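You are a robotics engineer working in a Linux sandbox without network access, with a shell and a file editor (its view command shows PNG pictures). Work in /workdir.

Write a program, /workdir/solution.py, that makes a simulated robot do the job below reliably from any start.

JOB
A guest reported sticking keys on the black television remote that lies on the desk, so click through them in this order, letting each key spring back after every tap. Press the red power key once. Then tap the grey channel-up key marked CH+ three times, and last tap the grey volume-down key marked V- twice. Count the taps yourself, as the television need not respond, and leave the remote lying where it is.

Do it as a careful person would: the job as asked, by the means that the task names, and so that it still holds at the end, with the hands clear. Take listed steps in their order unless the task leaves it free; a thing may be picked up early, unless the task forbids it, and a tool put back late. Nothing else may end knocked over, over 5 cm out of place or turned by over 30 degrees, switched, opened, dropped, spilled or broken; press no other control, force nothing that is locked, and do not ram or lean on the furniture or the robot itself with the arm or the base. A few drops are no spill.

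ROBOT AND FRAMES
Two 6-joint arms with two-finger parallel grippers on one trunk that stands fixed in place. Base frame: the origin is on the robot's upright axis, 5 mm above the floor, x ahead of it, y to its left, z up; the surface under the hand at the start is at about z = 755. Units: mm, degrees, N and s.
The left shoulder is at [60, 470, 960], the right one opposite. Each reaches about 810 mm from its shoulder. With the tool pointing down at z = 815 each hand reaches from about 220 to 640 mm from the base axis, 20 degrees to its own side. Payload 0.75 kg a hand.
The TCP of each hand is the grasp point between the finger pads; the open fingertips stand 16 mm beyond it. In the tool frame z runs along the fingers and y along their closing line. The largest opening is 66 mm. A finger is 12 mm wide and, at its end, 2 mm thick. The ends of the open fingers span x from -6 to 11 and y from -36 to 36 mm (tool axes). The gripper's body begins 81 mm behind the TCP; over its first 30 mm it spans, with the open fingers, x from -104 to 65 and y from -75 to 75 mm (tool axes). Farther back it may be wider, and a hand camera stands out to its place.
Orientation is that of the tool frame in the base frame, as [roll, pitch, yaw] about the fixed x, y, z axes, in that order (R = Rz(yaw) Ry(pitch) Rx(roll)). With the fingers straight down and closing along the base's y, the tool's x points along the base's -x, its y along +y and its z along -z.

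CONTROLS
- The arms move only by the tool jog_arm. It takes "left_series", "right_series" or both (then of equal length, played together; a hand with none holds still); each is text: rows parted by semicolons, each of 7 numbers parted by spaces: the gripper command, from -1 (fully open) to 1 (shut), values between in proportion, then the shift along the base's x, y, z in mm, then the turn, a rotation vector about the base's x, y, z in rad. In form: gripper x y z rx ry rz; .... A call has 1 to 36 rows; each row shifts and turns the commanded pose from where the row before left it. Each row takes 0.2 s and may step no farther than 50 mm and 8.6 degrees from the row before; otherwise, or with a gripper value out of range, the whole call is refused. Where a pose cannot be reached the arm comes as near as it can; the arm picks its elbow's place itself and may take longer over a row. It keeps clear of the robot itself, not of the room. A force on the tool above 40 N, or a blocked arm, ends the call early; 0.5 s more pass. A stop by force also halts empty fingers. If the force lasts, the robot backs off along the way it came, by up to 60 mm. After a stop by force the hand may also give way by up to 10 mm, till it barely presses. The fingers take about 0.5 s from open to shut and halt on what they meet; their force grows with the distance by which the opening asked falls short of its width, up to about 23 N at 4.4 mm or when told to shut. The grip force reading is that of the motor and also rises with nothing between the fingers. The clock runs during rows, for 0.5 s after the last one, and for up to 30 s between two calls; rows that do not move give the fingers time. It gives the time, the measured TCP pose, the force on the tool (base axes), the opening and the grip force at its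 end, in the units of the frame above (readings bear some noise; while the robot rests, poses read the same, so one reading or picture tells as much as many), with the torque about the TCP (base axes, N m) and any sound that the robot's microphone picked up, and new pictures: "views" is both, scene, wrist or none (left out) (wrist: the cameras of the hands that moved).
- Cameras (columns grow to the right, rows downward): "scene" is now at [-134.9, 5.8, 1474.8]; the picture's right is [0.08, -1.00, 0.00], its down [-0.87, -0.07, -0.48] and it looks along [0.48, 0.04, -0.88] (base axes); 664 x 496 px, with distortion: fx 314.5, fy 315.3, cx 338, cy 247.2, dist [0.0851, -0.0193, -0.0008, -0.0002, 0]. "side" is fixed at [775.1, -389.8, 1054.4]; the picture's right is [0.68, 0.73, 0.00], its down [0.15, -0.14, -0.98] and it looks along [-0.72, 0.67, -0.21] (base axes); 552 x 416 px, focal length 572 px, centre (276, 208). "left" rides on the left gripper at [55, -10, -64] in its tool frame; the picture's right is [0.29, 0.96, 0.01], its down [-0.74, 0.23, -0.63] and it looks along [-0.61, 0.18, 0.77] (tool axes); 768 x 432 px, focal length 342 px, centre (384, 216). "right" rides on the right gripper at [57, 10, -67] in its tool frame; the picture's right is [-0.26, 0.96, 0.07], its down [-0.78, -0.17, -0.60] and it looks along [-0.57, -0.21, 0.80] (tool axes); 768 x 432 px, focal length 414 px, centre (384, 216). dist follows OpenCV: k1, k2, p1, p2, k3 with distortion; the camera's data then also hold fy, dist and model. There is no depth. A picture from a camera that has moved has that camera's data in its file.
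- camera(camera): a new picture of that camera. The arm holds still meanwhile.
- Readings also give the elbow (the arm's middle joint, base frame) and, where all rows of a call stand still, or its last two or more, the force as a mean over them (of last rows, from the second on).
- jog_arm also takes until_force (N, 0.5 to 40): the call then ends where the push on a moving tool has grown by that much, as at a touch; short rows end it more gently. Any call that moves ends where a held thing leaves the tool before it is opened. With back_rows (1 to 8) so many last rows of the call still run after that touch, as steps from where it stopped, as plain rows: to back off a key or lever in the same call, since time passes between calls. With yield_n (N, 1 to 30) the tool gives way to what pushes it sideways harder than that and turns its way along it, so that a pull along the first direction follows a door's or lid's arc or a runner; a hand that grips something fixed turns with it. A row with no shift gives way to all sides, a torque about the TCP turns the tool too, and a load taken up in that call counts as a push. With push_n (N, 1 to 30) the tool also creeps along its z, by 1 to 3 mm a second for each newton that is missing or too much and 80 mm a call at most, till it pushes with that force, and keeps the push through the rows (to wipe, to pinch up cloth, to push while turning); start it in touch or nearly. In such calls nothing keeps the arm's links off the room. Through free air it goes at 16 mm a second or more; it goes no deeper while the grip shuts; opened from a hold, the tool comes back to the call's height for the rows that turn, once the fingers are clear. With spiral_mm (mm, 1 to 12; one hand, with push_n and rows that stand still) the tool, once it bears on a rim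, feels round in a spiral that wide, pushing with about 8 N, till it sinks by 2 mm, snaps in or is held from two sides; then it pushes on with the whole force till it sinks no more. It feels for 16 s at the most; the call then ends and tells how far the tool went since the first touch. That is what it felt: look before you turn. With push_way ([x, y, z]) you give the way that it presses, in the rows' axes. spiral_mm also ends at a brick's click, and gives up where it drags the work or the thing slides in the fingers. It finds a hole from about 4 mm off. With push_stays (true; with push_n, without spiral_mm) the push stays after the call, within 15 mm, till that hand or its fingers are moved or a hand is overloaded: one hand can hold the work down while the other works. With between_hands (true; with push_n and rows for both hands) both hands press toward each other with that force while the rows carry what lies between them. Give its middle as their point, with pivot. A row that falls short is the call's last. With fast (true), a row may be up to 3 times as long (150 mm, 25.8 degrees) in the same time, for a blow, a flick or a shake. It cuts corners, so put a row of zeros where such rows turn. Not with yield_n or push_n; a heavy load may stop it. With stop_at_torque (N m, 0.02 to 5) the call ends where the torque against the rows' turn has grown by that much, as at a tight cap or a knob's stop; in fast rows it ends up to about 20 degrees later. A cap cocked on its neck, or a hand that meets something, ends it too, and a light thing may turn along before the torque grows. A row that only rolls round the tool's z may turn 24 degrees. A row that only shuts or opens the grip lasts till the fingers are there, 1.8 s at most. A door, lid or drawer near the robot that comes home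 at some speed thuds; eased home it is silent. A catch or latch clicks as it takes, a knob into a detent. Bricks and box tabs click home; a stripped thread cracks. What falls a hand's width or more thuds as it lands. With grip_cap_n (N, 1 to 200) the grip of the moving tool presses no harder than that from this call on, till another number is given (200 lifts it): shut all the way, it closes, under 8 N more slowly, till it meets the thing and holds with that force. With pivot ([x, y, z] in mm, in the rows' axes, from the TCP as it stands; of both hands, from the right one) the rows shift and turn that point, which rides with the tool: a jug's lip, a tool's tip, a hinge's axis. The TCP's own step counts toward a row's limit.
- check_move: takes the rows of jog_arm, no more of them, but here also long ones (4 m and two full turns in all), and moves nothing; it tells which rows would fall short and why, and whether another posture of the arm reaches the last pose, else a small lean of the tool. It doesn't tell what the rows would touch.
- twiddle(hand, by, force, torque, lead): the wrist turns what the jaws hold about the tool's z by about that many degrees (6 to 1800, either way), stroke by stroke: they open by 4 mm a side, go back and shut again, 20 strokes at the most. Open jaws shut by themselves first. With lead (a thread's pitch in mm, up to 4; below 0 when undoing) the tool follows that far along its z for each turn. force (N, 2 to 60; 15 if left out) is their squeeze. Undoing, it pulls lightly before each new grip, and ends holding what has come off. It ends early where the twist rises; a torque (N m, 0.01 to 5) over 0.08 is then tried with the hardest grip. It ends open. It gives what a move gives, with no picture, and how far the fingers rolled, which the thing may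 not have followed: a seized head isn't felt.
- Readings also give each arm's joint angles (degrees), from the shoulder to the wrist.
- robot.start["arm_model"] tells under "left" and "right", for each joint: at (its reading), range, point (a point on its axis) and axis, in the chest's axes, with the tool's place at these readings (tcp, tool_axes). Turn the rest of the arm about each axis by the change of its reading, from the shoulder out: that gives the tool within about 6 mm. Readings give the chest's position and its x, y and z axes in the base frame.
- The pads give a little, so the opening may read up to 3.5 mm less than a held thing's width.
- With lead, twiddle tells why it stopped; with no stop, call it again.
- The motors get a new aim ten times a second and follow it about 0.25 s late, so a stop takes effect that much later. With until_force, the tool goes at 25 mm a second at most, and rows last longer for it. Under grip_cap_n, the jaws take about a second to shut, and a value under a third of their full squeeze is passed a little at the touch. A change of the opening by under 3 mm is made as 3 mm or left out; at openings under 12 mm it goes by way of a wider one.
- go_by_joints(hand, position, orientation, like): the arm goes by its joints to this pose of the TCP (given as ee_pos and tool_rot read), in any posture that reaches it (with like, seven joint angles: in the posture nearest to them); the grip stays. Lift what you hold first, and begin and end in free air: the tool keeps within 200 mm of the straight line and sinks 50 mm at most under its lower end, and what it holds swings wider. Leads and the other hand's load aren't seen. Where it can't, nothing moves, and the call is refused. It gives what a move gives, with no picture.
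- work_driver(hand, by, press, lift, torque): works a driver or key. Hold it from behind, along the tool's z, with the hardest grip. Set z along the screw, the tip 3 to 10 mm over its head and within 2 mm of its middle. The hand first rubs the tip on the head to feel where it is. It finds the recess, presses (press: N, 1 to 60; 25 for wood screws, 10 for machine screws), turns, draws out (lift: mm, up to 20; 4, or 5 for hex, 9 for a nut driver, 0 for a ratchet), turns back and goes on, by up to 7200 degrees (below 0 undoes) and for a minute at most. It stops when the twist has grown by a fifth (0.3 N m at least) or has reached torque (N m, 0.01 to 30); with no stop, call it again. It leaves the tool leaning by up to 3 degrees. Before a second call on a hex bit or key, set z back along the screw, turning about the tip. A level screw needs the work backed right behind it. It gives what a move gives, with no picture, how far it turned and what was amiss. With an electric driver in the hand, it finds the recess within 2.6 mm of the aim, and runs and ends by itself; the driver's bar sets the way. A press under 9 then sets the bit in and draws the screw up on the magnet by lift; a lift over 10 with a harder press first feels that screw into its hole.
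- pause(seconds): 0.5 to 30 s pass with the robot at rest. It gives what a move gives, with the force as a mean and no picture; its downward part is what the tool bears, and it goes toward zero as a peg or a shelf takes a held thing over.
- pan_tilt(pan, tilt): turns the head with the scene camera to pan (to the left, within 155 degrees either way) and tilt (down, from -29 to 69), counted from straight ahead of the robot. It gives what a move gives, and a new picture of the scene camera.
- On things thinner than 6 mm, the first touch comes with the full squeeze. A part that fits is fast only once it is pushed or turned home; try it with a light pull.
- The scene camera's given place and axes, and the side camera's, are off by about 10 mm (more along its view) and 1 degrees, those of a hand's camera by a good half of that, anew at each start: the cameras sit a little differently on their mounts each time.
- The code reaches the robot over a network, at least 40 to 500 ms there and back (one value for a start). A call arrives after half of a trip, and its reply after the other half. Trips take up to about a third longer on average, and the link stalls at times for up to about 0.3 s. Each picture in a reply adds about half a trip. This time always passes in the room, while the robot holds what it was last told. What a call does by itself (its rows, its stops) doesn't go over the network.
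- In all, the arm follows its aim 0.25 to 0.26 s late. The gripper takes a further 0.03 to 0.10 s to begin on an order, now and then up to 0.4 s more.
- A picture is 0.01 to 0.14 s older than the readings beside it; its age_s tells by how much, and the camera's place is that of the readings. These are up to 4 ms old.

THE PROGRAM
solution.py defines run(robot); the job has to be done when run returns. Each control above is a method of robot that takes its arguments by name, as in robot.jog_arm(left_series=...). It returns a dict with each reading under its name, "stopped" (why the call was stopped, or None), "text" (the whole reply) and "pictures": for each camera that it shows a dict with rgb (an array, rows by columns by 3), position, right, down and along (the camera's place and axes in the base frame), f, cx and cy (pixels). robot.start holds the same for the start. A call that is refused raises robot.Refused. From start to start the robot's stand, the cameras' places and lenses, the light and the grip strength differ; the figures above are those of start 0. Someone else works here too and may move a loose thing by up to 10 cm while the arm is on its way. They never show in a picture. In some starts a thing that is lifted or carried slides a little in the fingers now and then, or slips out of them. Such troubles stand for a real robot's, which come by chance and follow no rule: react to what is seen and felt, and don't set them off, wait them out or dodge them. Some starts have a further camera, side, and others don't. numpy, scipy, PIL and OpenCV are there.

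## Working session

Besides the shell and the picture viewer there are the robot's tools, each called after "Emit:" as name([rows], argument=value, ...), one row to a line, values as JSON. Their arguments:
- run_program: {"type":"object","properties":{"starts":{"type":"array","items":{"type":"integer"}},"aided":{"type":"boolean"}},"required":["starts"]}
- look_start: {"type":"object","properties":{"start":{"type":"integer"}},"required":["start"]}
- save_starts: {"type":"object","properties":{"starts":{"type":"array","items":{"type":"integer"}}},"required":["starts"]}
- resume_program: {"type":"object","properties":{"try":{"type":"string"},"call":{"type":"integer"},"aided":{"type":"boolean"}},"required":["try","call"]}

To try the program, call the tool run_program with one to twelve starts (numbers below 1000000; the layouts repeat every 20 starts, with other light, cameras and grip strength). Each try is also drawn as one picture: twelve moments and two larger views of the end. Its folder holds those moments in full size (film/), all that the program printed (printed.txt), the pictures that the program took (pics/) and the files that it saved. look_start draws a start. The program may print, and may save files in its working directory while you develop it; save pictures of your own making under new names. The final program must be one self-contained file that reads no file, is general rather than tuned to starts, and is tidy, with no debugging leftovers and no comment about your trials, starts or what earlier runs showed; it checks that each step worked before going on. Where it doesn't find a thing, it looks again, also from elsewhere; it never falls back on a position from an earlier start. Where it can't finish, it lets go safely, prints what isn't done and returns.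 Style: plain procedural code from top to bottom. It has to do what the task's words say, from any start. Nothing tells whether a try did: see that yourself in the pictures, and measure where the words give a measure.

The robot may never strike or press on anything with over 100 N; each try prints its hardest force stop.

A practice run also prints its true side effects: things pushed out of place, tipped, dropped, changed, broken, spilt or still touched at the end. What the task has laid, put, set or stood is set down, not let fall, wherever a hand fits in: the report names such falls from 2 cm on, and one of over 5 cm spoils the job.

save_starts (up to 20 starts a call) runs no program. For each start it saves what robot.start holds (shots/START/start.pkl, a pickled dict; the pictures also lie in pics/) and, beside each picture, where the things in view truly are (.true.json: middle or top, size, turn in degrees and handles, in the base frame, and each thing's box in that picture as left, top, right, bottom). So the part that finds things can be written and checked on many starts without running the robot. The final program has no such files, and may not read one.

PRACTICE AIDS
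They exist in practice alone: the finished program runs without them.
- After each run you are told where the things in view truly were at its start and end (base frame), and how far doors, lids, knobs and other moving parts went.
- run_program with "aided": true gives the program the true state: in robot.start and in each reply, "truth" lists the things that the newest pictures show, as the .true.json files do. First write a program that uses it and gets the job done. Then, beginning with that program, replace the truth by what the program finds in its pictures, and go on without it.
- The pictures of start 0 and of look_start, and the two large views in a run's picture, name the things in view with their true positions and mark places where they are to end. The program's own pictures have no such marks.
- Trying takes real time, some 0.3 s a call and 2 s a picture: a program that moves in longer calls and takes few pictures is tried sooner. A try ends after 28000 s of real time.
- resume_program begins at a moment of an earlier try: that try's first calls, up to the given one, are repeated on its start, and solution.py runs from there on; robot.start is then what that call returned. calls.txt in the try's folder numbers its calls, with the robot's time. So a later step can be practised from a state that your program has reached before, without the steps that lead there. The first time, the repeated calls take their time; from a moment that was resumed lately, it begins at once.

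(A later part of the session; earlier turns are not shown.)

Emit:
run_program(starts=[42,50,51,52,53,54,55,56,57,58,59,60])

```text
start 42: the program ran to its end; ended at 68 s after 39 calls; force stops 0; side effects: none; picture: runs/008_start42/film.png
truly, at the start (base frame, mm): television remote power key middle [398.0, 129.0, 776.0], slid to -0.0 (shut 0.0, open 2.0); television remote channel up key middle [398.0, 94.0, 776.0], slid to -0.0 (shut 0.0, open 2.0); television remote volume down key middle [365.0, 89.0, 776.0], slid to -0.0 (shut 0.0, open 2.0); remote battery cover middle [323.0, 14.0, 770.0], turned to -0.0 degrees (shut 0.0, open 115.0); television remote channel down key middle [383.0, 75.0, 776.0], slid to -0.0 (shut 0.0, open 2.0); television remote middle [361.0, 65.0, 762.0], turned -37.0 degrees; television remote volume up key middle [380.0, 108.0, 776.0], slid to -0.0 (shut 0.0, open 2.0); paper coffee cup middle [513.0, 241.0, 796.0], turned -101.0 degrees; teaspoon middle [485.0, 374.0, 758.0], turned -89.0 degrees; teal battery middle [504.0, -180.0, 762.0], turned -87.0 degrees; teal battery middle [529.0, -180.0, 762.0], turned -87.0 degrees; teal battery middle [555.0, -180.0, 762.0], turned -92.0 degrees; fresh battery dish middle [537.0, -211.0, 763.0], turned -89.0 degrees; amenity tray middle [566.0, 38.0, 761.0], turned -86.0 degrees; sugar sachet middle [468.0, 499.0, 753.0], turned -68.0 degrees; teal nine-volt battery middle [537.0, -242.0, 763.0], turned -179.0 degrees
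truly, at the end (base frame, mm): television remote power key middle [400.0, 128.0, 776.0], slid to -0.0 (shut 0.0, open 2.0); television remote channel up key middle [400.0, 93.0, 776.0], slid to -0.0 (shut 0.0, open 2.0); television remote volume down key middle [368.0, 87.0, 776.0], slid to -0.0 (shut 0.0, open 2.0); paper coffee cup middle [513.0, 241.0, 796.0], turned -101.0 degrees; television remote volume up key middle [382.0, 106.0, 776.0], slid to -0.0 (shut 0.0, open 2.0); teaspoon middle [485.0, 374.0, 758.0], turned -89.0 degrees; television remote channel down key middle [385.0, 74.0, 776.0], slid to -0.0 (shut 0.0, open 2.0); teal battery middle [504.0, -180.0, 762.0], turned -87.0 degrees; television remote middle [363.0, 63.0, 762.0], turned -38.0 degrees; teal nine-volt battery middle [537.0, -242.0, 763.0], turned -179.0 degrees; fresh battery dish middle [537.0, -211.0, 763.0], turned -89.0 degrees; teal battery middle [529.0, -180.0, 762.0], turned -87.0 degrees; battery tester test key middle [558.0, -363.0, 773.0], slid to -0.0 (shut 0.0, open 2.0); battery tester middle [541.0, -373.0, 763.0], turned -59.0 degrees; teal battery middle [555.0, -180.0, 762.0], turned -92.0 degrees; sugar sachet middle [468.0, 499.0, 753.0], turned -68.0 degrees
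truly, parts that move: television remote power key slides from 0 (shut) to 2 (open) mm: -0 at the start, -0 to 2.5 on the way, -0 at the end; television remote channel up key slides from 0 (shut) to 2 (open) mm: -0 at the start, -0 to 2.5 on the way, -0 at the end; television remote volume down key slides from 0 (shut) to 2 (open) mm: -0 at the start, -0 to 2.5 on the way, -0 at the end; remote battery cover turns from 0 (shut) to 115 (open) degrees: -0 at the start, -0 to -0 on the way, -0 at the end; television remote channel down key slides from 0 (shut) to 2 (open) mm: -0 at the start, -0 to -0 on the way, -0 at the end; television remote volume up key slides from 0 (shut) to 2 (open) mm: -0 at the start, -0 to -0 on the way, -0 at the end; battery tester test key slides from 0 (shut) to 2 (open) mm: -0 at the start, -0 to -0 on the way, -0 at the end
Tapped I/O; Tapped CH+; Tapped CH+; Tapped CH+; Tapped V-; Tapped V-; All taps made.; Clicks heard: 6

start 50: the program ran to its end; ended at 78 s after 38 calls; force stops 0; side effects: none; picture: runs/008_start50/film.png
truly, at the start (base frame, mm): television remote power key middle [415.0, 62.0, 794.0], slid to -0.0 (shut 0.0, open 2.0); television remote channel up key middle [414.0, 27.0, 794.0], slid to -0.0 (shut 0.0, open 2.0); television remote volume down key middle [382.0, 22.0, 794.0], slid to -0.0 (shut 0.0, open 2.0); remote battery cover middle [339.0, -52.0, 788.0], turned to -0.0 degrees (shut 0.0, open 115.0); television remote channel down key middle [400.0, 8.0, 794.0], slid to -0.0 (shut 0.0, open 2.0); television remote middle [377.0, -3.0, 780.0], turned -38.0 degrees; television remote volume up key middle [397.0, 41.0, 794.0], slid to -0.0 (shut 0.0, open 2.0); teal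 battery middle [466.0, -277.0, 779.0], turned -86.0 degrees; teal battery middle [490.0, -277.0, 779.0], turned -86.0 degrees; teal battery middle [516.0, -276.0, 779.0], turned -91.0 degrees; amenity tray middle [592.0, -88.0, 779.0], turned -126.0 degrees; fresh battery dish middle [499.0, -306.0, 780.0], turned -88.0 degrees; paper coffee cup middle [561.0, 142.0, 814.0], turned -84.0 degrees; teal nine-volt battery middle [499.0, -336.0, 781.0], turned -178.0 degrees; teaspoon middle [569.0, 289.0, 776.0], turned -74.0 degrees; sugar sachet middle [567.0, 412.0, 771.0], turned -97.0 degrees
truly, at the end (base frame, mm): television remote power key middle [417.0, 60.0, 794.0], slid to -0.0 (shut 0.0, open 2.0); television remote channel up key middle [416.0, 25.0, 794.0], slid to -0.0 (shut 0.0, open 2.0); television remote volume down key middle [384.0, 20.0, 794.0], slid to -0.0 (shut 0.0, open 2.0); teal battery middle [466.0, -277.0, 779.0], turned -86.0 degrees; teal battery middle [490.0, -277.0, 779.0], turned -86.0 degrees; teal nine-volt battery middle [499.0, -336.0, 781.0], turned -178.0 degrees; fresh battery dish middle [499.0, -306.0, 780.0], turned -88.0 degrees; teal battery middle [516.0, -276.0, 779.0], turned -91.0 degrees; battery tester test key middle [517.0, -461.0, 791.0], slid to -0.0 (shut 0.0, open 2.0); remote battery cover middle [340.0, -54.0, 788.0], turned to -0.0 degrees (shut 0.0, open 115.0); battery tester middle [499.0, -469.0, 781.0], turned -67.0 degrees; paper coffee cup middle [561.0, 142.0, 814.0], turned -84.0 degrees; teaspoon middle [569.0, 289.0, 776.0], turned -74.0 degrees; television remote volume up key middle [399.0, 39.0, 794.0], slid to -0.0 (shut 0.0, open 2.0); sugar sachet middle [567.0, 412.0, 771.0], turned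 -97.0 degrees; television remote channel down key middle [401.0, 6.0, 794.0], slid to -0.0 (shut 0.0, open 2.0)
truly, parts that move: television remote power key slides from 0 (shut) to 2 (open) mm: -0 at the start, -0 to 2.5 on the way, -0 at the end; television remote channel up key slides from 0 (shut) to 2 (open) mm: -0 at the start, -0 to 2.5 on the way, -0 at the end; television remote volume down key slides from 0 (shut) to 2 (open) mm: -0 at the start, -0 to 2.5 on the way, -0 at the end; remote battery cover turns from 0 (shut) to 115 (open) degrees: -0 at the start, -0 to -0 on the way, -0 at the end; television remote channel down key slides from 0 (shut) to 2 (open) mm: -0 at the start, -0 to -0 on the way, -0 at the end; television remote volume up key slides from 0 (shut) to 2 (open) mm: -0 at the start, -0 to -0 on the way, -0 at the end; battery tester test key slides from 0 (shut) to 2 (open) mm: -0 at the start, -0 to -0 on the way, -0 at the end
Tapped I/O; Tapped CH+; Tapped CH+; Tapped CH+; Tapped V-; Tapped V-; All taps made.; Clicks heard: 6

start 51: the program ran to its end; ended at 69 s after 36 calls; force stops 0; side effects: none; picture: runs/008_start51/film.png
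truly, at the start (base frame, mm): television remote power key middle [469.0, 52.0, 776.0], slid to -0.0 (shut 0.0, open 2.0); television remote channel up key middle [436.0, 39.0, 776.0], slid to -0.0 (shut 0.0, open 2.0); television remote volume down key middle [419.0, 67.0, 776.0], slid to -0.0 (shut 0.0, open 2.0); teal battery middle [531.0, -173.0, 761.0], turned -105.0 degrees; television remote channel down key middle [413.0, 46.0, 776.0], slid to -0.0 (shut 0.0, open 2.0); teal battery middle [553.0, -181.0, 761.0], turned -105.0 degrees; television remote volume up key middle [442.0, 60.0, 776.0], slid to -0.0 (shut 0.0, open 2.0); fresh battery dish middle [551.0, -212.0, 762.0], turned -108.0 degrees; teal nine-volt battery middle [541.0, -241.0, 763.0], turned 162.0 degrees; television remote middle [395.0, 62.0, 762.0], turned -105.0 degrees; teal battery middle [577.0, -189.0, 761.0], turned -110.0 degrees; remote battery cover middle [334.0, 79.0, 769.0], turned to -0.0 degrees (shut 0.0, open 115.0); paper coffee cup middle [561.0, 220.0, 795.0], turned -53.0 degrees; amenity tray middle [610.0, 27.0, 761.0], turned -85.0 degrees; teaspoon middle [520.0, 370.0, 757.0], turned -66.0 degrees; battery tester test key middle [619.0, -367.0, 773.0], slid to -0.0 (shut 0.0, open 2.0)
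truly, at the end (base frame, mm): television remote power key middle [470.0, 50.0, 776.0], slid to -0.0 (shut 0.0, open 2.0); television remote channel up key middle [438.0, 38.0, 776.0], slid to -0.0 (shut 0.0, open 2.0); television remote volume down key middle [421.0, 65.0, 776.0], slid to -0.0 (shut 0.0, open 2.0); remote battery cover middle [336.0, 78.0, 769.0], turned to -0.0 degrees (shut 0.0, open 115.0); paper coffee cup middle [561.0, 220.0, 795.0], turned -53.0 degrees; teal nine-volt battery middle [541.0, -241.0, 763.0], turned 162.0 degrees; teaspoon middle [520.0, 370.0, 757.0], turned -66.0 degrees; teal battery middle [531.0, -173.0, 761.0], turned -105.0 degrees; fresh battery dish middle [551.0, -212.0, 762.0], turned -108.0 degrees; television remote volume up key middle [444.0, 59.0, 776.0], slid to -0.0 (shut 0.0, open 2.0); television remote channel down key middle [415.0, 44.0, 776.0], slid to -0.0 (shut 0.0, open 2.0); teal battery middle [553.0, -181.0, 761.0], turned -105.0 degrees; television remote middle [397.0, 61.0, 762.0], turned -106.0 degrees; teal battery middle [577.0, -189.0, 761.0], turned -110.0 degrees; sugar sachet middle [502.0, 493.0, 753.0], turned -118.0 degrees; battery tester test key middle [619.0, -367.0, 773.0], slid to -0.0 (shut 0.0, open 2.0)
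truly, parts that move: television remote power key slides from 0 (shut) to 2 (open) mm: -0 at the start, -0 to 2.5 on the way, -0 at the end; television remote channel up key slides from 0 (shut) to 2 (open) mm: -0 at the start, -0 to 2.5 on the way, -0 at the end; television remote volume down key slides from 0 (shut) to 2 (open) mm: -0 at the start, -0 to 2.5 on the way, -0 at the end; television remote channel down key slides from 0 (shut) to 2 (open) mm: -0 at the start, -0 to -0 on the way, -0 at the end; television remote volume up key slides from 0 (shut) to 2 (open) mm: -0 at the start, -0 to -0 on the way, -0 at the end; remote battery cover turns from 0 (shut) to 115 (open) degrees: -0 at the start, -0 to -0 on the way, -0 at the end; battery tester test key slides from 0 (shut) to 2 (open) mm: -0 at the start, -0 to -0 on the way, -0 at the end
Tapped I/O; Tapped CH+; Tapped CH+; Tapped CH+; Tapped V-; Tapped V-; All taps made.; Clicks heard: 6

start 52: the program ran to its end; ended at 68 s after 39 calls; force stops 0; side effects: none; picture: runs/008_start52/film.png
truly, at the start (base frame, mm): television remote power key middle [391.0, -24.0, 781.0], slid to -0.0 (shut 0.0, open 2.0); television remote channel up key middle [359.0, -38.0, 781.0], slid to -0.0 (shut 0.0, open 2.0); television remote volume down key middle [340.0, -11.0, 781.0], slid to -0.0 (shut 0.0, open 2.0); paper coffee cup middle [454.0, 179.0, 801.0], turned -42.0 degrees; television remote volume up key middle [364.0, -17.0, 781.0], slid to -0.0 (shut 0.0, open 2.0); television remote channel down key middle [335.0, -33.0, 781.0], slid to -0.0 (shut 0.0, open 2.0); remote battery cover middle [255.0, -2.0, 775.0], turned to -0.0 degrees (shut 0.0, open 115.0);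 television remote middle [316.0, -17.0, 767.0], turned -104.0 degrees; teal battery middle [462.0, -229.0, 767.0], turned -80.0 degrees; teaspoon middle [431.0, 307.0, 763.0], turned -111.0 degrees; teal battery middle [486.0, -226.0, 767.0], turned -79.0 degrees; fresh battery dish middle [498.0, -256.0, 768.0], turned -82.0 degrees; teal battery middle [512.0, -222.0, 767.0], turned -84.0 degrees; teal nine-volt battery middle [502.0, -288.0, 768.0], turned -172.0 degrees; amenity tray middle [514.0, -12.0, 766.0], turned -100.0 degrees; water glass middle [592.0, 187.0, 801.0], turned -139.0 degrees
truly, at the end (base frame, mm): television remote power key middle [392.0, -22.0, 781.0], slid to -0.0 (shut 0.0, open 2.0); television remote channel up key middle [360.0, -36.0, 781.0], slid to -0.0 (shut 0.0, open 2.0); television remote volume down key middle [342.0, -9.0, 781.0], slid to -0.0 (shut 0.0, open 2.0); teaspoon middle [431.0, 307.0, 763.0], turned -111.0 degrees; paper coffee cup middle [454.0, 179.0, 801.0], turned -42.0 degrees; teal battery middle [462.0, -229.0, 767.0], turned -80.0 degrees; teal battery middle [486.0, -226.0, 767.0], turned -79.0 degrees; sugar sachet middle [404.0, 417.0, 758.0], turned -93.0 degrees; teal nine-volt battery middle [502.0, -288.0, 768.0], turned -172.0 degrees; fresh battery dish middle [498.0, -256.0, 768.0], turned -82.0 degrees; hotel mug middle [545.0, 300.0, 800.0], turned -112.0 degrees; teal battery middle [512.0, -222.0, 767.0], turned -84.0 degrees; tea sachet middle [492.0, 437.0, 759.0], turned -83.0 degrees; television remote channel down key middle [337.0, -30.0, 781.0], slid to -0.0 (shut 0.0, open 2.0); battery tester middle [525.0, -429.0, 768.0], turned -78.0 degrees; battery tester test key middle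 [545.0, -425.0, 778.0], slid to -0.0 (shut 0.0, open 2.0)
truly, parts that move: television remote power key slides from 0 (shut) to 2 (open) mm: -0 at the start, -0 to 2.5 on the way, -0 at the end; television remote channel up key slides from 0 (shut) to 2 (open) mm: -0 at the start, -0 to 2.5 on the way, -0 at the end; television remote volume down key slides from 0 (shut) to 2 (open) mm: -0 at the start, -0 to 2.5 on the way, -0 at the end; television remote volume up key slides from 0 (shut) to 2 (open) mm: -0 at the start, -0 to -0 on the way, -0 at the end; television remote channel down key slides from 0 (shut) to 2 (open) mm: -0 at the start, -0 to -0 on the way, -0 at the end; remote battery cover turns from 0 (shut) to 115 (open) degrees: -0 at the start, -0 to -0 on the way, -0 at the end; battery tester test key slides from 0 (shut) to 2 (open) mm: -0 at the start, -0 to -0 on the way, -0 at the end
Tapped I/O; Tapped CH+; Tapped CH+; Tapped CH+; Tapped V-; Tapped V-; All taps made.; Clicks heard: 6

start 53: the program ran to its end; ended at 71 s after 39 calls; force stops 0; side effects: none; picture: runs/008_start53/film.png
truly, at the start (base frame, mm): television remote power key middle [430.0, 36.0, 777.0], slid to -0.0 (shut 0.0, open 2.0); television remote channel up key middle [430.0, 1.0, 777.0], slid to -0.0 (shut 0.0, open 2.0); television remote volume down key middle [398.0, -5.0, 777.0], slid to -0.0 (shut 0.0, open 2.0); remote battery cover middle [354.0, -79.0, 771.0], turned to -0.0 degrees (shut 0.0, open 115.0); television remote channel down key middle [415.0, -18.0, 777.0], slid to -0.0 (shut 0.0, open 2.0); television remote volume up key middle [413.0, 14.0, 777.0], slid to -0.0 (shut 0.0, open 2.0); television remote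 middle [393.0, -29.0, 763.0], turned -38.0 degrees; paper coffee cup middle [543.0, 141.0, 797.0], turned -88.0 degrees; amenity tray middle [559.0, -70.0, 762.0], turned -98.0 degrees; teal battery middle [508.0, -290.0, 763.0], turned -91.0 degrees; teal battery middle [532.0, -292.0, 763.0], turned -91.0 degrees; teaspoon middle [537.0, 270.0, 759.0], turned -64.0 degrees; teal battery middle [559.0, -294.0, 763.0], turned -96.0 degrees; fresh battery dish middle [538.0, -324.0, 764.0], turned -93.0 degrees; teal nine-volt battery middle [536.0, -356.0, 764.0], turned 177.0 degrees; water glass middle [669.0, 140.0, 797.0], turned 139.0 degrees
truly, at the end (base frame, mm): television remote power key middle [432.0, 34.0, 777.0], slid to -0.0 (shut 0.0, open 2.0); television remote channel up key middle [431.0, -1.0, 777.0], slid to -0.0 (shut 0.0, open 2.0); television remote volume down key middle [399.0, -6.0, 777.0], slid to -0.0 (shut 0.0, open 2.0); teal battery middle [508.0, -290.0, 763.0], turned -91.0 degrees; remote battery cover middle [355.0, -80.0, 771.0], turned to -0.0 degrees (shut 0.0, open 115.0); teal battery middle [532.0, -292.0, 763.0], turned -91.0 degrees; teal nine-volt battery middle [536.0, -356.0, 764.0], turned 177.0 degrees; fresh battery dish middle [538.0, -324.0, 764.0], turned -93.0 degrees; teaspoon middle [537.0, 270.0, 759.0], turned -64.0 degrees; sugar sachet middle [513.0, 403.0, 754.0], turned -76.0 degrees; teal battery middle [559.0, -294.0, 763.0], turned -96.0 degrees; paper coffee cup middle [543.0, 141.0, 797.0], turned -88.0 degrees; television remote channel down key middle [416.0, -20.0, 777.0], slid to -0.0 (shut 0.0, open 2.0); television remote volume up key middle [414.0, 12.0, 777.0], slid to -0.0 (shut 0.0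, open 2.0); television remote middle [394.0, -30.0, 763.0], turned -38.0 degrees; tea sachet middle [602.0, 405.0, 755.0], turned -83.0 degrees
truly, parts that move: television remote power key slides from 0 (shut) to 2 (open) mm: -0 at the start, -0 to 2.5 on the way, -0 at the end; television remote channel up key slides from 0 (shut) to 2 (open) mm: -0 at the start, -0 to 2.5 on the way, -0 at the end; television remote volume down key slides from 0 (shut) to 2 (open) mm: -0 at the start, -0 to 2.5 on the way, -0 at the end; remote battery cover turns from 0 (shut) to 115 (open) degrees: -0 at the start, -0 to -0 on the way, -0 at the end; television remote channel down key slides from 0 (shut) to 2 (open) mm: -0 at the start, -0 to -0 on the way, -0 at the end; television remote volume up key slides from 0 (shut) to 2 (open) mm: -0 at the start, -0 to -0 on the way, -0 at the end
Tapped I/O; Tapped CH+; Tapped CH+; Tapped CH+; Tapped V-; Tapped V-; All taps made.; Clicks heard: 6

start 54: the program ran to its end; ended at 74 s after 38 calls; force stops 0; side effects: none; picture: runs/008_start54/film.png
truly, at the start (base frame, mm): television remote power key middle [517.0, -21.0, 787.0], slid to -0.0 (shut 0.0, open 2.0); television remote channel up key middle [482.0, -21.0, 787.0], slid to -0.0 (shut 0.0, open 2.0); television remote volume down key middle [476.0, 11.0, 787.0], slid to -0.0 (shut 0.0, open 2.0); remote battery cover middle [401.0, 53.0, 780.0], turned to -0.0 degrees (shut 0.0, open 115.0); television remote channel down key middle [463.0, -6.0, 787.0], slid to -0.0 (shut 0.0, open 2.0); paper coffee cup middle [606.0, 192.0, 807.0], turned -43.0 degrees; television remote middle [452.0, 16.0, 773.0], turned -127.0 degrees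; television remote volume up key middle [495.0, -3.0, 787.0], slid to -0.0 (shut 0.0, open 2.0); teaspoon middle [582.0, 329.0, 768.0], turned -71.0 degrees; teal battery middle [596.0, -197.0, 772.0], turned -106.0 degrees; hotel mug middle [692.0, 326.0, 805.0], turned -102.0 degrees; sugar sachet middle [560.0, 463.0, 764.0], turned -83.0 degrees; teal battery middle [619.0, -206.0, 772.0], turned -106.0 degrees; water glass middle [739.0, 192.0, 806.0], turned 145.0 degrees; teal nine-volt battery middle [606.0, -268.0, 774.0], turned 161.0 degrees; fresh battery dish middle [616.0, -238.0, 774.0], turned -109.0 degrees
truly, at the end (base frame, mm): television remote power key middle [520.0, -18.0, 787.0], slid to -0.0 (shut 0.0, open 2.0); television remote channel up key middle [485.0, -19.0, 787.0], slid to -0.0 (shut 0.0, open 2.0); television remote volume down key middle [478.0, 13.0, 787.0], slid to -0.0 (shut 0.0, open 2.0); remote battery cover middle [403.0, 54.0, 780.0], turned to -0.0 degrees (shut 0.0, open 115.0); teaspoon middle [582.0, 329.0, 768.0], turned -71.0 degrees; paper coffee cup middle [606.0, 192.0, 807.0], turned -43.0 degrees; teal nine-volt battery middle [606.0, -268.0, 774.0], turned 161.0 degrees; teal battery middle [596.0, -197.0, 772.0], turned -106.0 degrees; fresh battery dish middle [616.0, -238.0, 774.0], turned -109.0 degrees; sugar sachet middle [560.0, 463.0, 764.0], turned -83.0 degrees; teal battery middle [619.0, -206.0, 772.0], turned -106.0 degrees; television remote channel down key middle [465.0, -5.0, 787.0], slid to -0.0 (shut 0.0, open 2.0); television remote middle [454.0, 17.0, 773.0], turned -126.0 degrees; television remote volume up key middle [498.0, -1.0, 787.0], slid to -0.0 (shut 0.0, open 2.0); teal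 battery middle [643.0, -214.0, 772.0], turned -111.0 degrees; battery tester middle [632.0, -411.0, 774.0], turned -67.0 degrees
truly, parts that move: television remote power key slides from 0 (shut) to 2 (open) mm: -0 at the start, -0 to 2.5 on the way, -0 at the end; television remote channel up key slides from 0 (shut) to 2 (open) mm: -0 at the start, -0 to 2.5 on the way, -0 at the end; television remote volume down key slides from 0 (shut) to 2 (open) mm: -0 at the start, -0 to 2.5 on the way, -0 at the end; remote battery cover turns from 0 (shut) to 115 (open) degrees: -0 at the start, -0 to -0 on the way, -0 at the end; television remote channel down key slides from 0 (shut) to 2 (open) mm: -0 at the start, -0 to -0 on the way, -0 at the end; television remote volume up key slides from 0 (shut) to 2 (open) mm: -0 at the start, -0 to -0 on the way, -0 at the end
Tapped I/O; Tapped CH+; Tapped CH+; Tapped CH+; Tapped V-; Tapped V-; All taps made.; Clicks heard: 6

start 55: the program ran to its end; ended at 66 s after 38 calls; force stops 0; side effects: none; picture: runs/008_start55/film.png
truly, at the start (base frame, mm): television remote power key middle [459.0, -10.0, 792.0], slid to -0.0 (shut 0.0, open 2.0); television remote channel up key middle [425.0, -2.0, 792.0], slid to -0.0 (shut 0.0, open 2.0); television remote volume down key middle [426.0, 31.0, 792.0], slid to -0.0 (shut 0.0, open 2.0); television remote channel down key middle [409.0, 17.0, 792.0], slid to -0.0 (shut 0.0, open 2.0); television remote volume up key middle [441.0, 12.0, 792.0], slid to -0.0 (shut 0.0, open 2.0); television remote middle [403.0, 40.0, 778.0], turned -140.0 degrees; remote battery cover middle [363.0, 89.0, 785.0], turned to -0.0 degrees (shut 0.0,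 open 115.0); teal battery middle [485.0, -249.0, 777.0], turned -63.0 degrees; teal battery middle [506.0, -240.0, 777.0], turned -63.0 degrees; teal battery middle [529.0, -230.0, 777.0], turned -68.0 degrees; fresh battery dish middle [525.0, -265.0, 779.0], turned -66.0 degrees; teal nine-volt battery middle [538.0, -294.0, 779.0], turned -156.0 degrees; amenity tray middle [607.0, -40.0, 778.0], turned -107.0 degrees; paper coffee cup middle [593.0, 169.0, 812.0], turned -78.0 degrees; battery tester test key middle [564.0, -424.0, 789.0], slid to -0.0 (shut 0.0, open 2.0); battery tester middle [544.0, -429.0, 779.0], turned -77.0 degrees
truly, at the end (base frame, mm): television remote power key middle [458.0, -9.0, 792.0], slid to -0.0 (shut 0.0, open 2.0); television remote channel up key middle [424.0, -1.0, 792.0], slid to -0.0 (shut 0.0, open 2.0); television remote volume down key middle [425.0, 32.0, 792.0], slid to -0.0 (shut 0.0, open 2.0); teal battery middle [485.0, -249.0, 777.0], turned -63.0 degrees; teal battery middle [506.0, -240.0, 777.0], turned -63.0 degrees; remote battery cover middle [362.0, 90.0, 785.0], turned to -0.0 degrees (shut 0.0, open 115.0); fresh battery dish middle [525.0, -265.0, 779.0], turned -66.0 degrees; teal nine-volt battery middle [538.0, -294.0, 779.0], turned -156.0 degrees; teal battery middle [529.0, -230.0, 777.0], turned -68.0 degrees; battery tester middle [544.0, -429.0, 779.0], turned -77.0 degrees; battery tester test key middle [564.0, -424.0, 789.0], slid to -0.0 (shut 0.0, open 2.0); paper coffee cup middle [593.0, 169.0, 812.0], turned -78.0 degrees; television remote channel down key middle [408.0, 17.0, 792.0], slid to -0.0 (shut 0.0, open 2.0); teaspoon middle [597.0, 316.0, 774.0], turned -88.0 degrees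; television remote middle [403.0, 41.0, 778.0], turned -140.0 degrees; television remote volume up key middle [441.0, 13.0, 792.0], slid to -0.0 (shut 0.0, open 2.0)
truly, parts that move: television remote power key slides from 0 (shut) to 2 (open) mm: -0 at the start, -0 to 2.5 on the way, -0 at the end; television remote channel up key slides from 0 (shut) to 2 (open) mm: -0 at the start, -0 to 2.5 on the way, -0 at the end; television remote volume down key slides from 0 (shut) to 2 (open) mm: -0 at the start, -0 to 2.5 on the way, -0 at the end; television remote channel down key slides from 0 (shut) to 2 (open) mm: -0 at the start, -0 to -0 on the way, -0 at the end; television remote volume up key slides from 0 (shut) to 2 (open) mm: -0 at the start, -0 to -0 on the way, -0 at the end; remote battery cover turns from 0 (shut) to 115 (open) degrees: -0 at the start, -0 to -0 on the way, -0 at the end; battery tester test key slides from 0 (shut) to 2 (open) mm: -0 at the start, -0 to -0 on the way, -0 at the end
Tapped I/O; Tapped CH+; Tapped CH+; Tapped CH+; Tapped V-; Tapped V-; All taps made.; Clicks heard: 6

start 56: the program ran to its end; ended at 70 s after 37 calls; force stops 0; side effects: none; picture: runs/008_start56/film.png
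truly, at the start (base frame, mm): television remote power key middle [449.0, -5.0, 781.0], slid to -0.0 (shut 0.0, open 2.0); television remote channel up key middle [414.0, -1.0, 781.0], slid to -0.0 (shut 0.0, open 2.0); television remote volume down key middle [411.0, 31.0, 781.0], slid to -0.0 (shut 0.0, open 2.0); remote battery cover middle [341.0, 80.0, 775.0], turned to -0.0 degrees (shut 0.0, open 115.0); television remote channel down key middle [396.0, 15.0, 781.0], slid to -0.0 (shut 0.0, open 2.0); television remote volume up key middle [429.0, 15.0, 781.0], slid to -0.0 (shut 0.0, open 2.0); television remote middle [388.0, 38.0, 767.0], turned -132.0 degrees; paper coffee cup middle [525.0, 215.0, 801.0], turned -144.0 degrees; teal battery middle [579.0, -193.0, 767.0], turned -100.0 degrees; teal battery middle [601.0, -198.0, 767.0], turned -100.0 degrees; teal nine-volt battery middle [595.0, -261.0, 768.0], turned 168.0 degrees; fresh battery dish middle [602.0, -231.0, 768.0], turned -102.0 degrees; teal battery middle [626.0, -204.0, 767.0], turned -105.0 degrees; battery tester test key middle [580.0, -387.0, 778.0], slid to -0.0 (shut 0.0, open 2.0); battery tester middle [566.0, -402.0, 768.0], turned -44.0 degrees; teaspoon middle [518.0, 364.0, 763.0], turned -119.0 degrees
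truly, at the end (base frame, mm): television remote power key middle [450.0, -8.0, 781.0], slid to -0.0 (shut 0.0, open 2.0); television remote channel up key middle [415.0, -4.0, 781.0], slid to -0.0 (shut 0.0, open 2.0); television remote volume down key middle [412.0, 28.0, 781.0], slid to -0.0 (shut 0.0, open 2.0); paper coffee cup middle [525.0, 215.0, 801.0], turned -144.0 degrees; teaspoon middle [518.0, 364.0, 763.0], turned -119.0 degrees; remote battery cover middle [342.0, 77.0, 775.0], turned to -0.0 degrees (shut 0.0, open 115.0); sugar sachet middle [478.0, 484.0, 758.0], turned -134.0 degrees; battery tester test key middle [580.0, -387.0, 778.0], slid to -0.0 (shut 0.0, open 2.0); battery tester middle [566.0, -402.0, 768.0], turned -44.0 degrees; teal nine-volt battery middle [595.0, -261.0, 768.0], turned 168.0 degrees; teal battery middle [579.0, -193.0, 767.0], turned -100.0 degrees; television remote channel down key middle [397.0, 12.0, 781.0], slid to -0.0 (shut 0.0, open 2.0); hotel mug middle [615.0, 349.0, 800.0], turned -123.0 degrees; television remote middle [389.0, 35.0, 767.0], turned -132.0 degrees; fresh battery dish middle [602.0, -231.0, 768.0], turned -102.0 degrees; television remote volume up key middle [430.0, 12.0, 781.0], slid to -0.0 (shut 0.0, open 2.0)
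truly, parts that move: television remote power key slides from 0 (shut) to 2 (open) mm: -0 at the start, -0 to 2.5 on the way, -0 at the end; television remote channel up key slides from 0 (shut) to 2 (open) mm: -0 at the start, -0 to 2.5 on the way, -0 at the end; television remote volume down key slides from 0 (shut) to 2 (open) mm: -0 at the start, -0 to 2.5 on the way, -0 at the end; remote battery cover turns from 0 (shut) to 115 (open) degrees: -0 at the start, -0 to -0 on the way, -0 at the end; television remote channel down key slides from 0 (shut) to 2 (open) mm: -0 at the start, -0 to -0 on the way, -0 at the end; television remote volume up key slides from 0 (shut) to 2 (open) mm: -0 at the start, -0 to -0 on the way, -0 at the end; battery tester test key slides from 0 (shut) to 2 (open) mm: -0 at the start, -0 to -0 on the way, -0 at the end
Tapped I/O; Tapped CH+; Tapped CH+; Tapped CH+; Tapped V-; Tapped V-; All taps made.; Clicks heard: 6

start 57: the program ran to its end; ended at 82 s after 37 calls; force stops 0; side effects: none; picture: runs/008_start57/film.png
truly, at the start (base frame, mm): television remote power key middle [385.0, -42.0, 782.0], slid to -0.0 (shut 0.0, open 2.0); television remote channel up key middle [350.0, -41.0, 782.0], slid to -0.0 (shut 0.0, open 2.0); television remote volume down key middle [345.0, -9.0, 782.0], slid to -0.0 (shut 0.0, open 2.0); paper coffee cup middle [471.0, 172.0, 801.0], turned -134.0 degrees; teaspoon middle [439.0, 319.0, 763.0], turned -121.0 degrees; remote battery cover middle [272.0, 36.0, 775.0], turned to -0.0 degrees (shut 0.0, open 115.0); television remote volume up key middle [364.0, -24.0, 782.0], slid to -0.0 (shut 0.0, open 2.0); television remote channel down key middle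 [331.0, -26.0, 782.0], slid to -0.0 (shut 0.0, open 2.0); water glass middle [595.0, 184.0, 801.0], turned -138.0 degrees; television remote middle [321.0, -3.0, 768.0], turned -129.0 degrees; hotel mug middle [547.0, 317.0, 800.0], turned -153.0 degrees; teal battery middle [428.0, -261.0, 767.0], turned -55.0 degrees; teal battery middle [448.0, -249.0, 767.0], turned -55.0 degrees; teal battery middle [470.0, -235.0, 767.0], turned -60.0 degrees; amenity tray middle [530.0, -34.0, 768.0], turned -109.0 degrees; fresh battery dish middle [472.0, -271.0, 768.0], turned -57.0 degrees
truly, at the end (base frame, mm): television remote power key middle [385.0, -42.0, 782.0], slid to -0.0 (shut 0.0, open 2.0); television remote channel up key middle [350.0, -41.0, 782.0], slid to -0.0 (shut 0.0, open 2.0); television remote volume down key middle [345.0, -8.0, 782.0], slid to -0.0 (shut 0.0, open 2.0); teal battery middle [428.0, -261.0, 767.0], turned -55.0 degrees; teaspoon middle [439.0, 319.0, 763.0], turned -121.0 degrees; teal battery middle [448.0, -249.0, 767.0], turned -55.0 degrees; paper coffee cup middle [471.0, 172.0, 801.0], turned -134.0 degrees; fresh battery dish middle [472.0, -271.0, 768.0], turned -57.0 degrees; teal battery middle [470.0, -235.0, 767.0], turned -60.0 degrees; teal nine-volt battery middle [489.0, -298.0, 769.0], turned -147.0 degrees; sugar sachet middle [418.0, 439.0, 759.0], turned -86.0 degrees; hotel mug middle [547.0, 317.0, 800.0], turned -153.0 degrees; battery tester middle [522.0, -411.0, 769.0], turned -77.0 degrees; battery tester test key middle [542.0, -406.0, 779.0], slid to -0.0 (shut 0.0, open 2.0); tea sachet middle [504.0, 441.0, 759.0], turned -90.0 degrees; remote battery cover middle [272.0, 37.0, 775.0], turned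 to -0.0 degrees (shut 0.0, open 115.0)
truly, parts that move: television remote power key slides from 0 (shut) to 2 (open) mm: -0 at the start, -0 to 2.5 on the way, -0 at the end; television remote channel up key slides from 0 (shut) to 2 (open) mm: -0 at the start, -0 to 2.5 on the way, -0 at the end; television remote volume down key slides from 0 (shut) to 2 (open) mm: -0 at the start, -0 to 2.5 on the way, -0 at the end; remote battery cover turns from 0 (shut) to 115 (open) degrees: -0 at the start, -0 to -0 on the way, -0 at the end; television remote volume up key slides from 0 (shut) to 2 (open) mm: -0 at the start, -0 to -0 on the way, -0 at the end; television remote channel down key slides from 0 (shut) to 2 (open) mm: -0 at the start, -0 to -0 on the way, -0 at the end; battery tester test key slides from 0 (shut) to 2 (open) mm: -0 at the start, -0 to -0 on the way, -0 at the end
Tapped I/O; Tapped CH+; Tapped CH+; Tapped CH+; Tapped V-; Tapped V-; All taps made.; Clicks heard: 6

start 58: the program ran to its end; ended at 59 s after 35 calls; force stops 0; side effects: none; picture: runs/008_start58/film.png
truly, at the start (base frame, mm): television remote power key middle [458.0, -58.0, 780.0], slid to -0.0 (shut 0.0, open 2.0); television remote channel up key middle [423.0, -61.0, 780.0], slid to -0.0 (shut 0.0, open 2.0); television remote volume down key middle [414.0, -30.0, 780.0], slid to -0.0 (shut 0.0, open 2.0); paper coffee cup middle [545.0, 128.0, 800.0], turned -30.0 degrees; remote battery cover middle [336.0, 6.0, 773.0], turned to -0.0 degrees (shut 0.0, open 115.0); teaspoon middle [540.0, 258.0, 761.0], turned -110.0 degrees; television remote volume up key middle [434.0, -42.0, 780.0], slid to -0.0 (shut 0.0, open 2.0);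 television remote channel down key middle [402.0, -48.0, 780.0], slid to -0.0 (shut 0.0, open 2.0); television remote middle [390.0, -27.0, 766.0], turned -122.0 degrees; teal battery middle [518.0, -273.0, 765.0], turned -92.0 degrees; teal battery middle [542.0, -275.0, 765.0], turned -91.0 degrees; hotel mug middle [638.0, 245.0, 798.0], turned -82.0 degrees; fresh battery dish middle [547.0, -305.0, 766.0], turned -94.0 degrees; teal nine-volt battery middle [545.0, -335.0, 767.0], turned 176.0 degrees; teal battery middle [567.0, -277.0, 765.0], turned -96.0 degrees; water glass middle [679.0, 122.0, 799.0], turned 145.0 degrees
truly, at the end (base frame, mm): television remote power key middle [459.0, -56.0, 780.0], slid to -0.0 (shut 0.0, open 2.0); television remote channel up key middle [424.0, -59.0, 780.0], slid to -0.0 (shut 0.0, open 2.0); television remote volume down key middle [415.0, -28.0, 780.0], slid to -0.0 (shut 0.0, open 2.0); teal battery middle [518.0, -273.0, 765.0], turned -92.0 degrees; teal battery middle [542.0, -275.0, 765.0], turned -91.0 degrees; teaspoon middle [540.0, 258.0, 761.0], turned -110.0 degrees; teal nine-volt battery middle [545.0, -335.0, 767.0], turned 176.0 degrees; sugar sachet middle [514.0, 396.0, 757.0], turned -72.0 degrees; fresh battery dish middle [547.0, -305.0, 766.0], turned -94.0 degrees; teal battery middle [567.0, -277.0, 765.0], turned -96.0 degrees; paper coffee cup middle [545.0, 128.0, 800.0], turned -30.0 degrees; television remote channel down key middle [404.0, -47.0, 780.0], slid to -0.0 (shut 0.0, open 2.0); television remote volume up key middle [436.0, -41.0, 780.0], slid to -0.0 (shut 0.0, open 2.0); battery tester middle [522.0, -469.0, 767.0], turned -80.0 degrees; battery tester test key middle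 [542.0, -466.0, 777.0], slid to -0.0 (shut 0.0, open 2.0); television remote middle [391.0, -26.0, 766.0], turned -121.0 degrees
truly, parts that move: television remote power key slides from 0 (shut) to 2 (open) mm: -0 at the start, -0 to 2.5 on the way, -0 at the end; television remote channel up key slides from 0 (shut) to 2 (open) mm: -0 at the start, -0 to 2.5 on the way, -0 at the end; television remote volume down key slides from 0 (shut) to 2 (open) mm: -0 at the start, -0 to 2.5 on the way, -0 at the end; remote battery cover turns from 0 (shut) to 115 (open) degrees: -0 at the start, -0 to -0 on the way, -0 at the end; television remote volume up key slides from 0 (shut) to 2 (open) mm: -0 at the start, -0 to -0 on the way, -0 at the end; television remote channel down key slides from 0 (shut) to 2 (open) mm: -0 at the start, -0 to -0 on the way, -0 at the end; battery tester test key slides from 0 (shut) to 2 (open) mm: -0 at the start, -0 to -0 on the way, -0 at the end
Tapped I/O; Tapped CH+; Tapped CH+; Tapped CH+; Tapped V-; Tapped V-; All taps made.; Clicks heard: 6

start 59: the program ran to its end; ended at 60 s after 31 calls; force stops 0; side effects: none; picture: runs/008_start59/film.png
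truly, at the start (base frame, mm): television remote power key middle [516.0, 33.0, 785.0], slid to -0.0 (shut 0.0, open 2.0); television remote channel up key middle [488.0, 13.0, 785.0], slid to -0.0 (shut 0.0, open 2.0); television remote volume down key middle [465.0, 35.0, 785.0], slid to -0.0 (shut 0.0, open 2.0); remote battery cover middle [379.0, 25.0, 778.0], turned to -0.0 degrees (shut 0.0, open 115.0); television remote volume up key middle [489.0, 35.0, 785.0], slid to -0.0 (shut 0.0, open 2.0); paper coffee cup middle [604.0, 211.0, 805.0], turned -71.0 degrees; television remote channel down key middle [464.0, 13.0, 785.0], slid to -0.0 (shut 0.0, open 2.0); television remote middle [442.0, 24.0, 771.0], turned -91.0 degrees; teaspoon middle [586.0, 340.0, 767.0], turned -115.0 degrees; sugar sachet middle [556.0, 467.0, 762.0], turned -82.0 degrees; hotel mug middle [683.0, 324.0, 804.0], turned -142.0 degrees; teal battery middle [575.0, -222.0, 770.0], turned -71.0 degrees
truly, at the end (base frame, mm): television remote power key middle [518.0, 36.0, 785.0], slid to -0.0 (shut 0.0, open 2.0); television remote channel up key middle [490.0, 15.0, 785.0], slid to -0.0 (shut 0.0, open 2.0); television remote volume down key middle [466.0, 37.0, 785.0], slid to -0.0 (shut 0.0, open 2.0); teaspoon middle [586.0, 340.0, 767.0], turned -115.0 degrees; paper coffee cup middle [604.0, 211.0, 805.0], turned -71.0 degrees; remote battery cover middle [381.0, 27.0, 778.0], turned to -0.0 degrees (shut 0.0, open 115.0); teal battery middle [575.0, -222.0, 770.0], turned -71.0 degrees; teal battery middle [598.0, -216.0, 770.0], turned -71.0 degrees; television remote volume up key middle [490.0, 37.0, 785.0], slid to -0.0 (shut 0.0, open 2.0); television remote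 channel down key middle [466.0, 15.0, 785.0], slid to -0.0 (shut 0.0, open 2.0); fresh battery dish middle [613.0, -243.0, 771.0], turned -74.0 degrees; television remote middle [444.0, 27.0, 771.0], turned -90.0 degrees; teal nine-volt battery middle [622.0, -273.0, 772.0], turned -164.0 degrees; sugar sachet middle [556.0, 467.0, 762.0], turned -82.0 degrees; teal battery middle [622.0, -209.0, 770.0], turned -76.0 degrees; hotel mug middle [683.0, 324.0, 804.0], turned -142.0 degrees
truly, parts that move: television remote power key slides from 0 (shut) to 2 (open) mm: -0 at the start, -0 to 2.5 on the way, -0 at the end; television remote channel up key slides from 0 (shut) to 2 (open) mm: -0 at the start, -0 to 2.5 on the way, -0 at the end; television remote volume down key slides from 0 (shut) to 2 (open) mm: -0 at the start, -0 to 2.5 on the way, -0 at the end; remote battery cover turns from 0 (shut) to 115 (open) degrees: -0 at the start, -0 to -0 on the way, -0 at the end; television remote volume up key slides from 0 (shut) to 2 (open) mm: -0 at the start, -0 to -0 on the way, -0 at the end; television remote channel down key slides from 0 (shut) to 2 (open) mm: -0 at the start, -0 to -0 on the way, -0 at the end
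Tapped I/O; Tapped CH+; Tapped CH+; Tapped CH+; Tapped V-; Tapped V-; All taps made.; Clicks heard: 6

start 60: the program ran to its end; ended at 77 s after 36 calls; force stops 0; side effects: none; picture: runs/008_start60/film.png
truly, at the start (base frame, mm): television remote power key middle [445.0, 52.0, 780.0], slid to -0.0 (shut 0.0, open 2.0); television remote channel up key middle [427.0, 22.0, 780.0], slid to -0.0 (shut 0.0, open 2.0); television remote volume down key middle [396.0, 33.0, 780.0], slid to -0.0 (shut 0.0, open 2.0); remote battery cover middle [322.0, -10.0, 774.0], turned to -0.0 degrees (shut 0.0, open 115.0); television remote channel down key middle [405.0, 13.0, 780.0], slid to -0.0 (shut 0.0, open 2.0); paper coffee cup middle [527.0, 176.0, 800.0], turned -51.0 degrees; television remote middle [380.0, 14.0, 766.0], turned -67.0 degrees; television remote volume up key middle [418.0, 42.0, 780.0], slid to -0.0 (shut 0.0, open 2.0); teaspoon middle [517.0, 315.0, 762.0], turned -77.0 degrees; hotel mug middle [626.0, 299.0, 799.0], turned -99.0 degrees; teal battery middle [528.0, -227.0, 766.0], turned -86.0 degrees; amenity tray middle [565.0, -23.0, 766.0], turned -108.0 degrees; teal battery middle [552.0, -227.0, 766.0], turned -86.0 degrees; water glass middle [674.0, 196.0, 800.0], turned -167.0 degrees; teal battery middle [578.0, -226.0, 766.0], turned -91.0 degrees; sugar sachet middle [499.0, 448.0, 757.0], turned -121.0 degrees
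truly, at the end (base frame, mm): television remote power key middle [446.0, 52.0, 780.0], slid to -0.0 (shut 0.0, open 2.0); television remote channel up key middle [428.0, 22.0, 780.0], slid to -0.0 (shut 0.0, open 2.0); television remote volume down key middle [397.0, 33.0, 780.0], slid to -0.0 (shut 0.0, open 2.0); paper coffee cup middle [527.0, 176.0, 800.0], turned -51.0 degrees; teaspoon middle [517.0, 315.0, 762.0], turned -77.0 degrees; teal battery middle [528.0, -227.0, 766.0], turned -86.0 degrees; teal battery middle [552.0, -227.0, 766.0], turned -86.0 degrees; teal nine-volt battery middle [561.0, -290.0, 767.0], turned -179.0 degrees; fresh battery dish middle [560.0, -258.0, 767.0], turned -89.0 degrees; battery tester middle [526.0, -418.0, 767.0], turned -121.0 degrees; battery tester test key middle [543.0, -428.0, 777.0], slid to -0.0 (shut 0.0, open 2.0); sugar sachet middle [499.0, 448.0, 757.0], turned -121.0 degrees; television remote volume up key middle [419.0, 42.0, 780.0], slid to -0.0 (shut 0.0, open 2.0); teal battery middle [578.0, -226.0, 766.0], turned -91.0 degrees; remote battery cover middle [323.0, -10.0, 774.0], turned to -0.0 degrees (shut 0.0, open 115.0); television remote channel down key middle [406.0, 12.0, 780.0], slid to -0.0 (shut 0.0, open 2.0)
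truly, parts that move: television remote power key slides from 0 (shut) to 2 (open) mm: -0 at the start, -0 to 2.5 on the way, -0 at the end; television remote channel up key slides from 0 (shut) to 2 (open) mm: -0 at the start, -0 to 2.5 on the way, -0 at the end; television remote volume down key slides from 0 (shut) to 2 (open) mm: -0 at the start, -0 to 2.5 on the way, -0 at the end; remote battery cover turns from 0 (shut) to 115 (open) degrees: -0 at the start, -0 to -0 on the way, -0 at the end; television remote channel down key slides from 0 (shut) to 2 (open) mm: -0 at the start, -0 to -0 on the way, -0 at the end; television remote volume up key slides from 0 (shut) to 2 (open) mm: -0 at the start, -0 to -0 on the way, -0 at the end; battery tester test key slides from 0 (shut) to 2 (open) mm: -0 at the start, -0 to -0 on the way, -0 at the end
Tapped I/O; Tapped CH+; Tapped CH+; Tapped CH+; Tapped V-; Tapped V-; All taps made.; Clicks heard: 6
```

```bash
cd /workdir && cat > margins.py <<'E'
import glob,re,sys,pickle,numpy as np
for d in sorted(glob.glob(sys.argv[1])):
    t=open(d+'/debug.txt').read()
    rem=re.findall(r'remote .* ([\d.]+)\n',t); fin=re.findall(r'fingers (\w+) ([\d.]+) (\[.*?\])',t)
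    hv=re.findall(r'hover \S+ (\d+) \[.*?\] ([-\d.]+) lag ([-\d.]+)',t)
    sees=re.findall(r'see (\d) .*(\{.*\})',t); sc=[v for _,s in sees for v in eval(s).values()]
    log=pickle.load(open(d+'/log.pkl','rb'))
    F=max(np.linalg.norm(r[h+'_ft_force']) for n,k,r in log for h in ('left','right'))
    print(d[-7:],'rem',rem,fin,'steps',max(int(h[0]) for h in hv),'minh',min(float(h[1]) for h in hv),'minlift',min(float(h[1]) for h in hv if h[0]=='0'),
      'extra sees',len(sees)-len(hv)-1,'low',sum(v<0.88 for v in sc),'lag',re.findall(r'pressed lag (\S+)',t),'F',round(F),'short',t.count('True'))
E
python3 margins.py 'runs/008_*'
```

```text
start42 rem ['0.54'] [('left', '0.78', '[-0.1 -0.6 -9.9]')] steps 4 minh 14.7 minlift 36.3 extra sees 1 low 1 lag ['11.4', '10.5', '10.5', '10.3', '10.2', '10.0'] F 21 short 0
start50 rem ['0.48'] [('left', '0.78', '[-1.8 -2.8 -7.8]')] steps 3 minh 13.7 minlift 30.0 extra sees 0 low 0 lag ['11.3', '10.4', '10.6', '10.6', '10.4', '10.3'] F 23 short 0
start51 rem ['0.55'] [('left', '0.76', '[ 2.2  1.  -9.9]')] steps 3 minh 13.3 minlift 29.6 extra sees 0 low 0 lag ['11.4', '11.3', '11.0', '11.2', '10.4', '11.0'] F 25 short 0
start52 rem ['0.37'] [('right', '0.75', '[-3.8  4.1  4.8]')] steps 4 minh 12.5 minlift 30.9 extra sees 0 low 0 lag ['12.3', '11.2', '11.6', '11.7', '10.1', '12.0'] F 22 short 0
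start53 rem ['0.42'] [('left', '0.8', '[-1.9  0.  -4.4]')] steps 4 minh 12.2 minlift 27.8 extra sees 3 low 11 lag ['11.6', '12.7', '11.3', '11.4', '13.1', '12.3'] F 24 short 0
start54 rem ['0.57'] [('right', '0.67', '[ -0.9   4.3 -11.7]')] steps 4 minh 13.0 minlift 22.4 extra sees 0 low 0 lag ['11.7', '11.1', '10.8', '11.1', '11.1', '10.7'] F 29 short 0
start55 rem ['0.54'] [('left', '0.84', '[-2.4  0.5  6.1]')] steps 4 minh 13.6 minlift 23.5 extra sees 1 low 4 lag ['10.9', '11.9', '11.6', '12.4', '10.9', '12.1'] F 27 short 0
start56 rem ['0.5'] [('left', '0.78', '[-1.   0.6 -2.1]')] steps 3 minh 13.6 minlift 27.1 extra sees 0 low 0 lag ['11.0', '11.2', '11.4', '11.1', '10.3', '10.6'] F 23 short 0
start57 rem ['0.45'] [('right', '0.79', '[-1.3 -4.  -3.1]')] steps 4 minh 13.7 minlift 33.7 extra sees 0 low 0 lag ['11.7', '11.6', '10.6', '11.4', '9.7', '11.1'] F 20 short 0
start58 rem ['0.44'] [('right', '0.74', '[0.3 9.1 2.8]')] steps 3 minh 13.7 minlift 30.1 extra sees 1 low 4 lag ['11.6', '13.9', '11.1', '10.8', '10.4', '11.5'] F 21 short 0
start59 rem ['0.52'] [('right', '0.79', '[5.7 2.4 3.3]')] steps 3 minh 14.3 minlift 20.4 extra sees 0 low 0 lag ['11.9', '11.3', '11.5', '12.1', '9.9', '10.7'] F 27 short 0
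start60 rem ['0.57'] [('left', '0.8', '[  1.5   2.4 -11.1]')] steps 4 minh 13.9 minlift 32.6 extra sees 0 low 0 lag ['11.9', '11.4', '11.3', '11.7', '10.7', '10.8'] F 21 short 0
```

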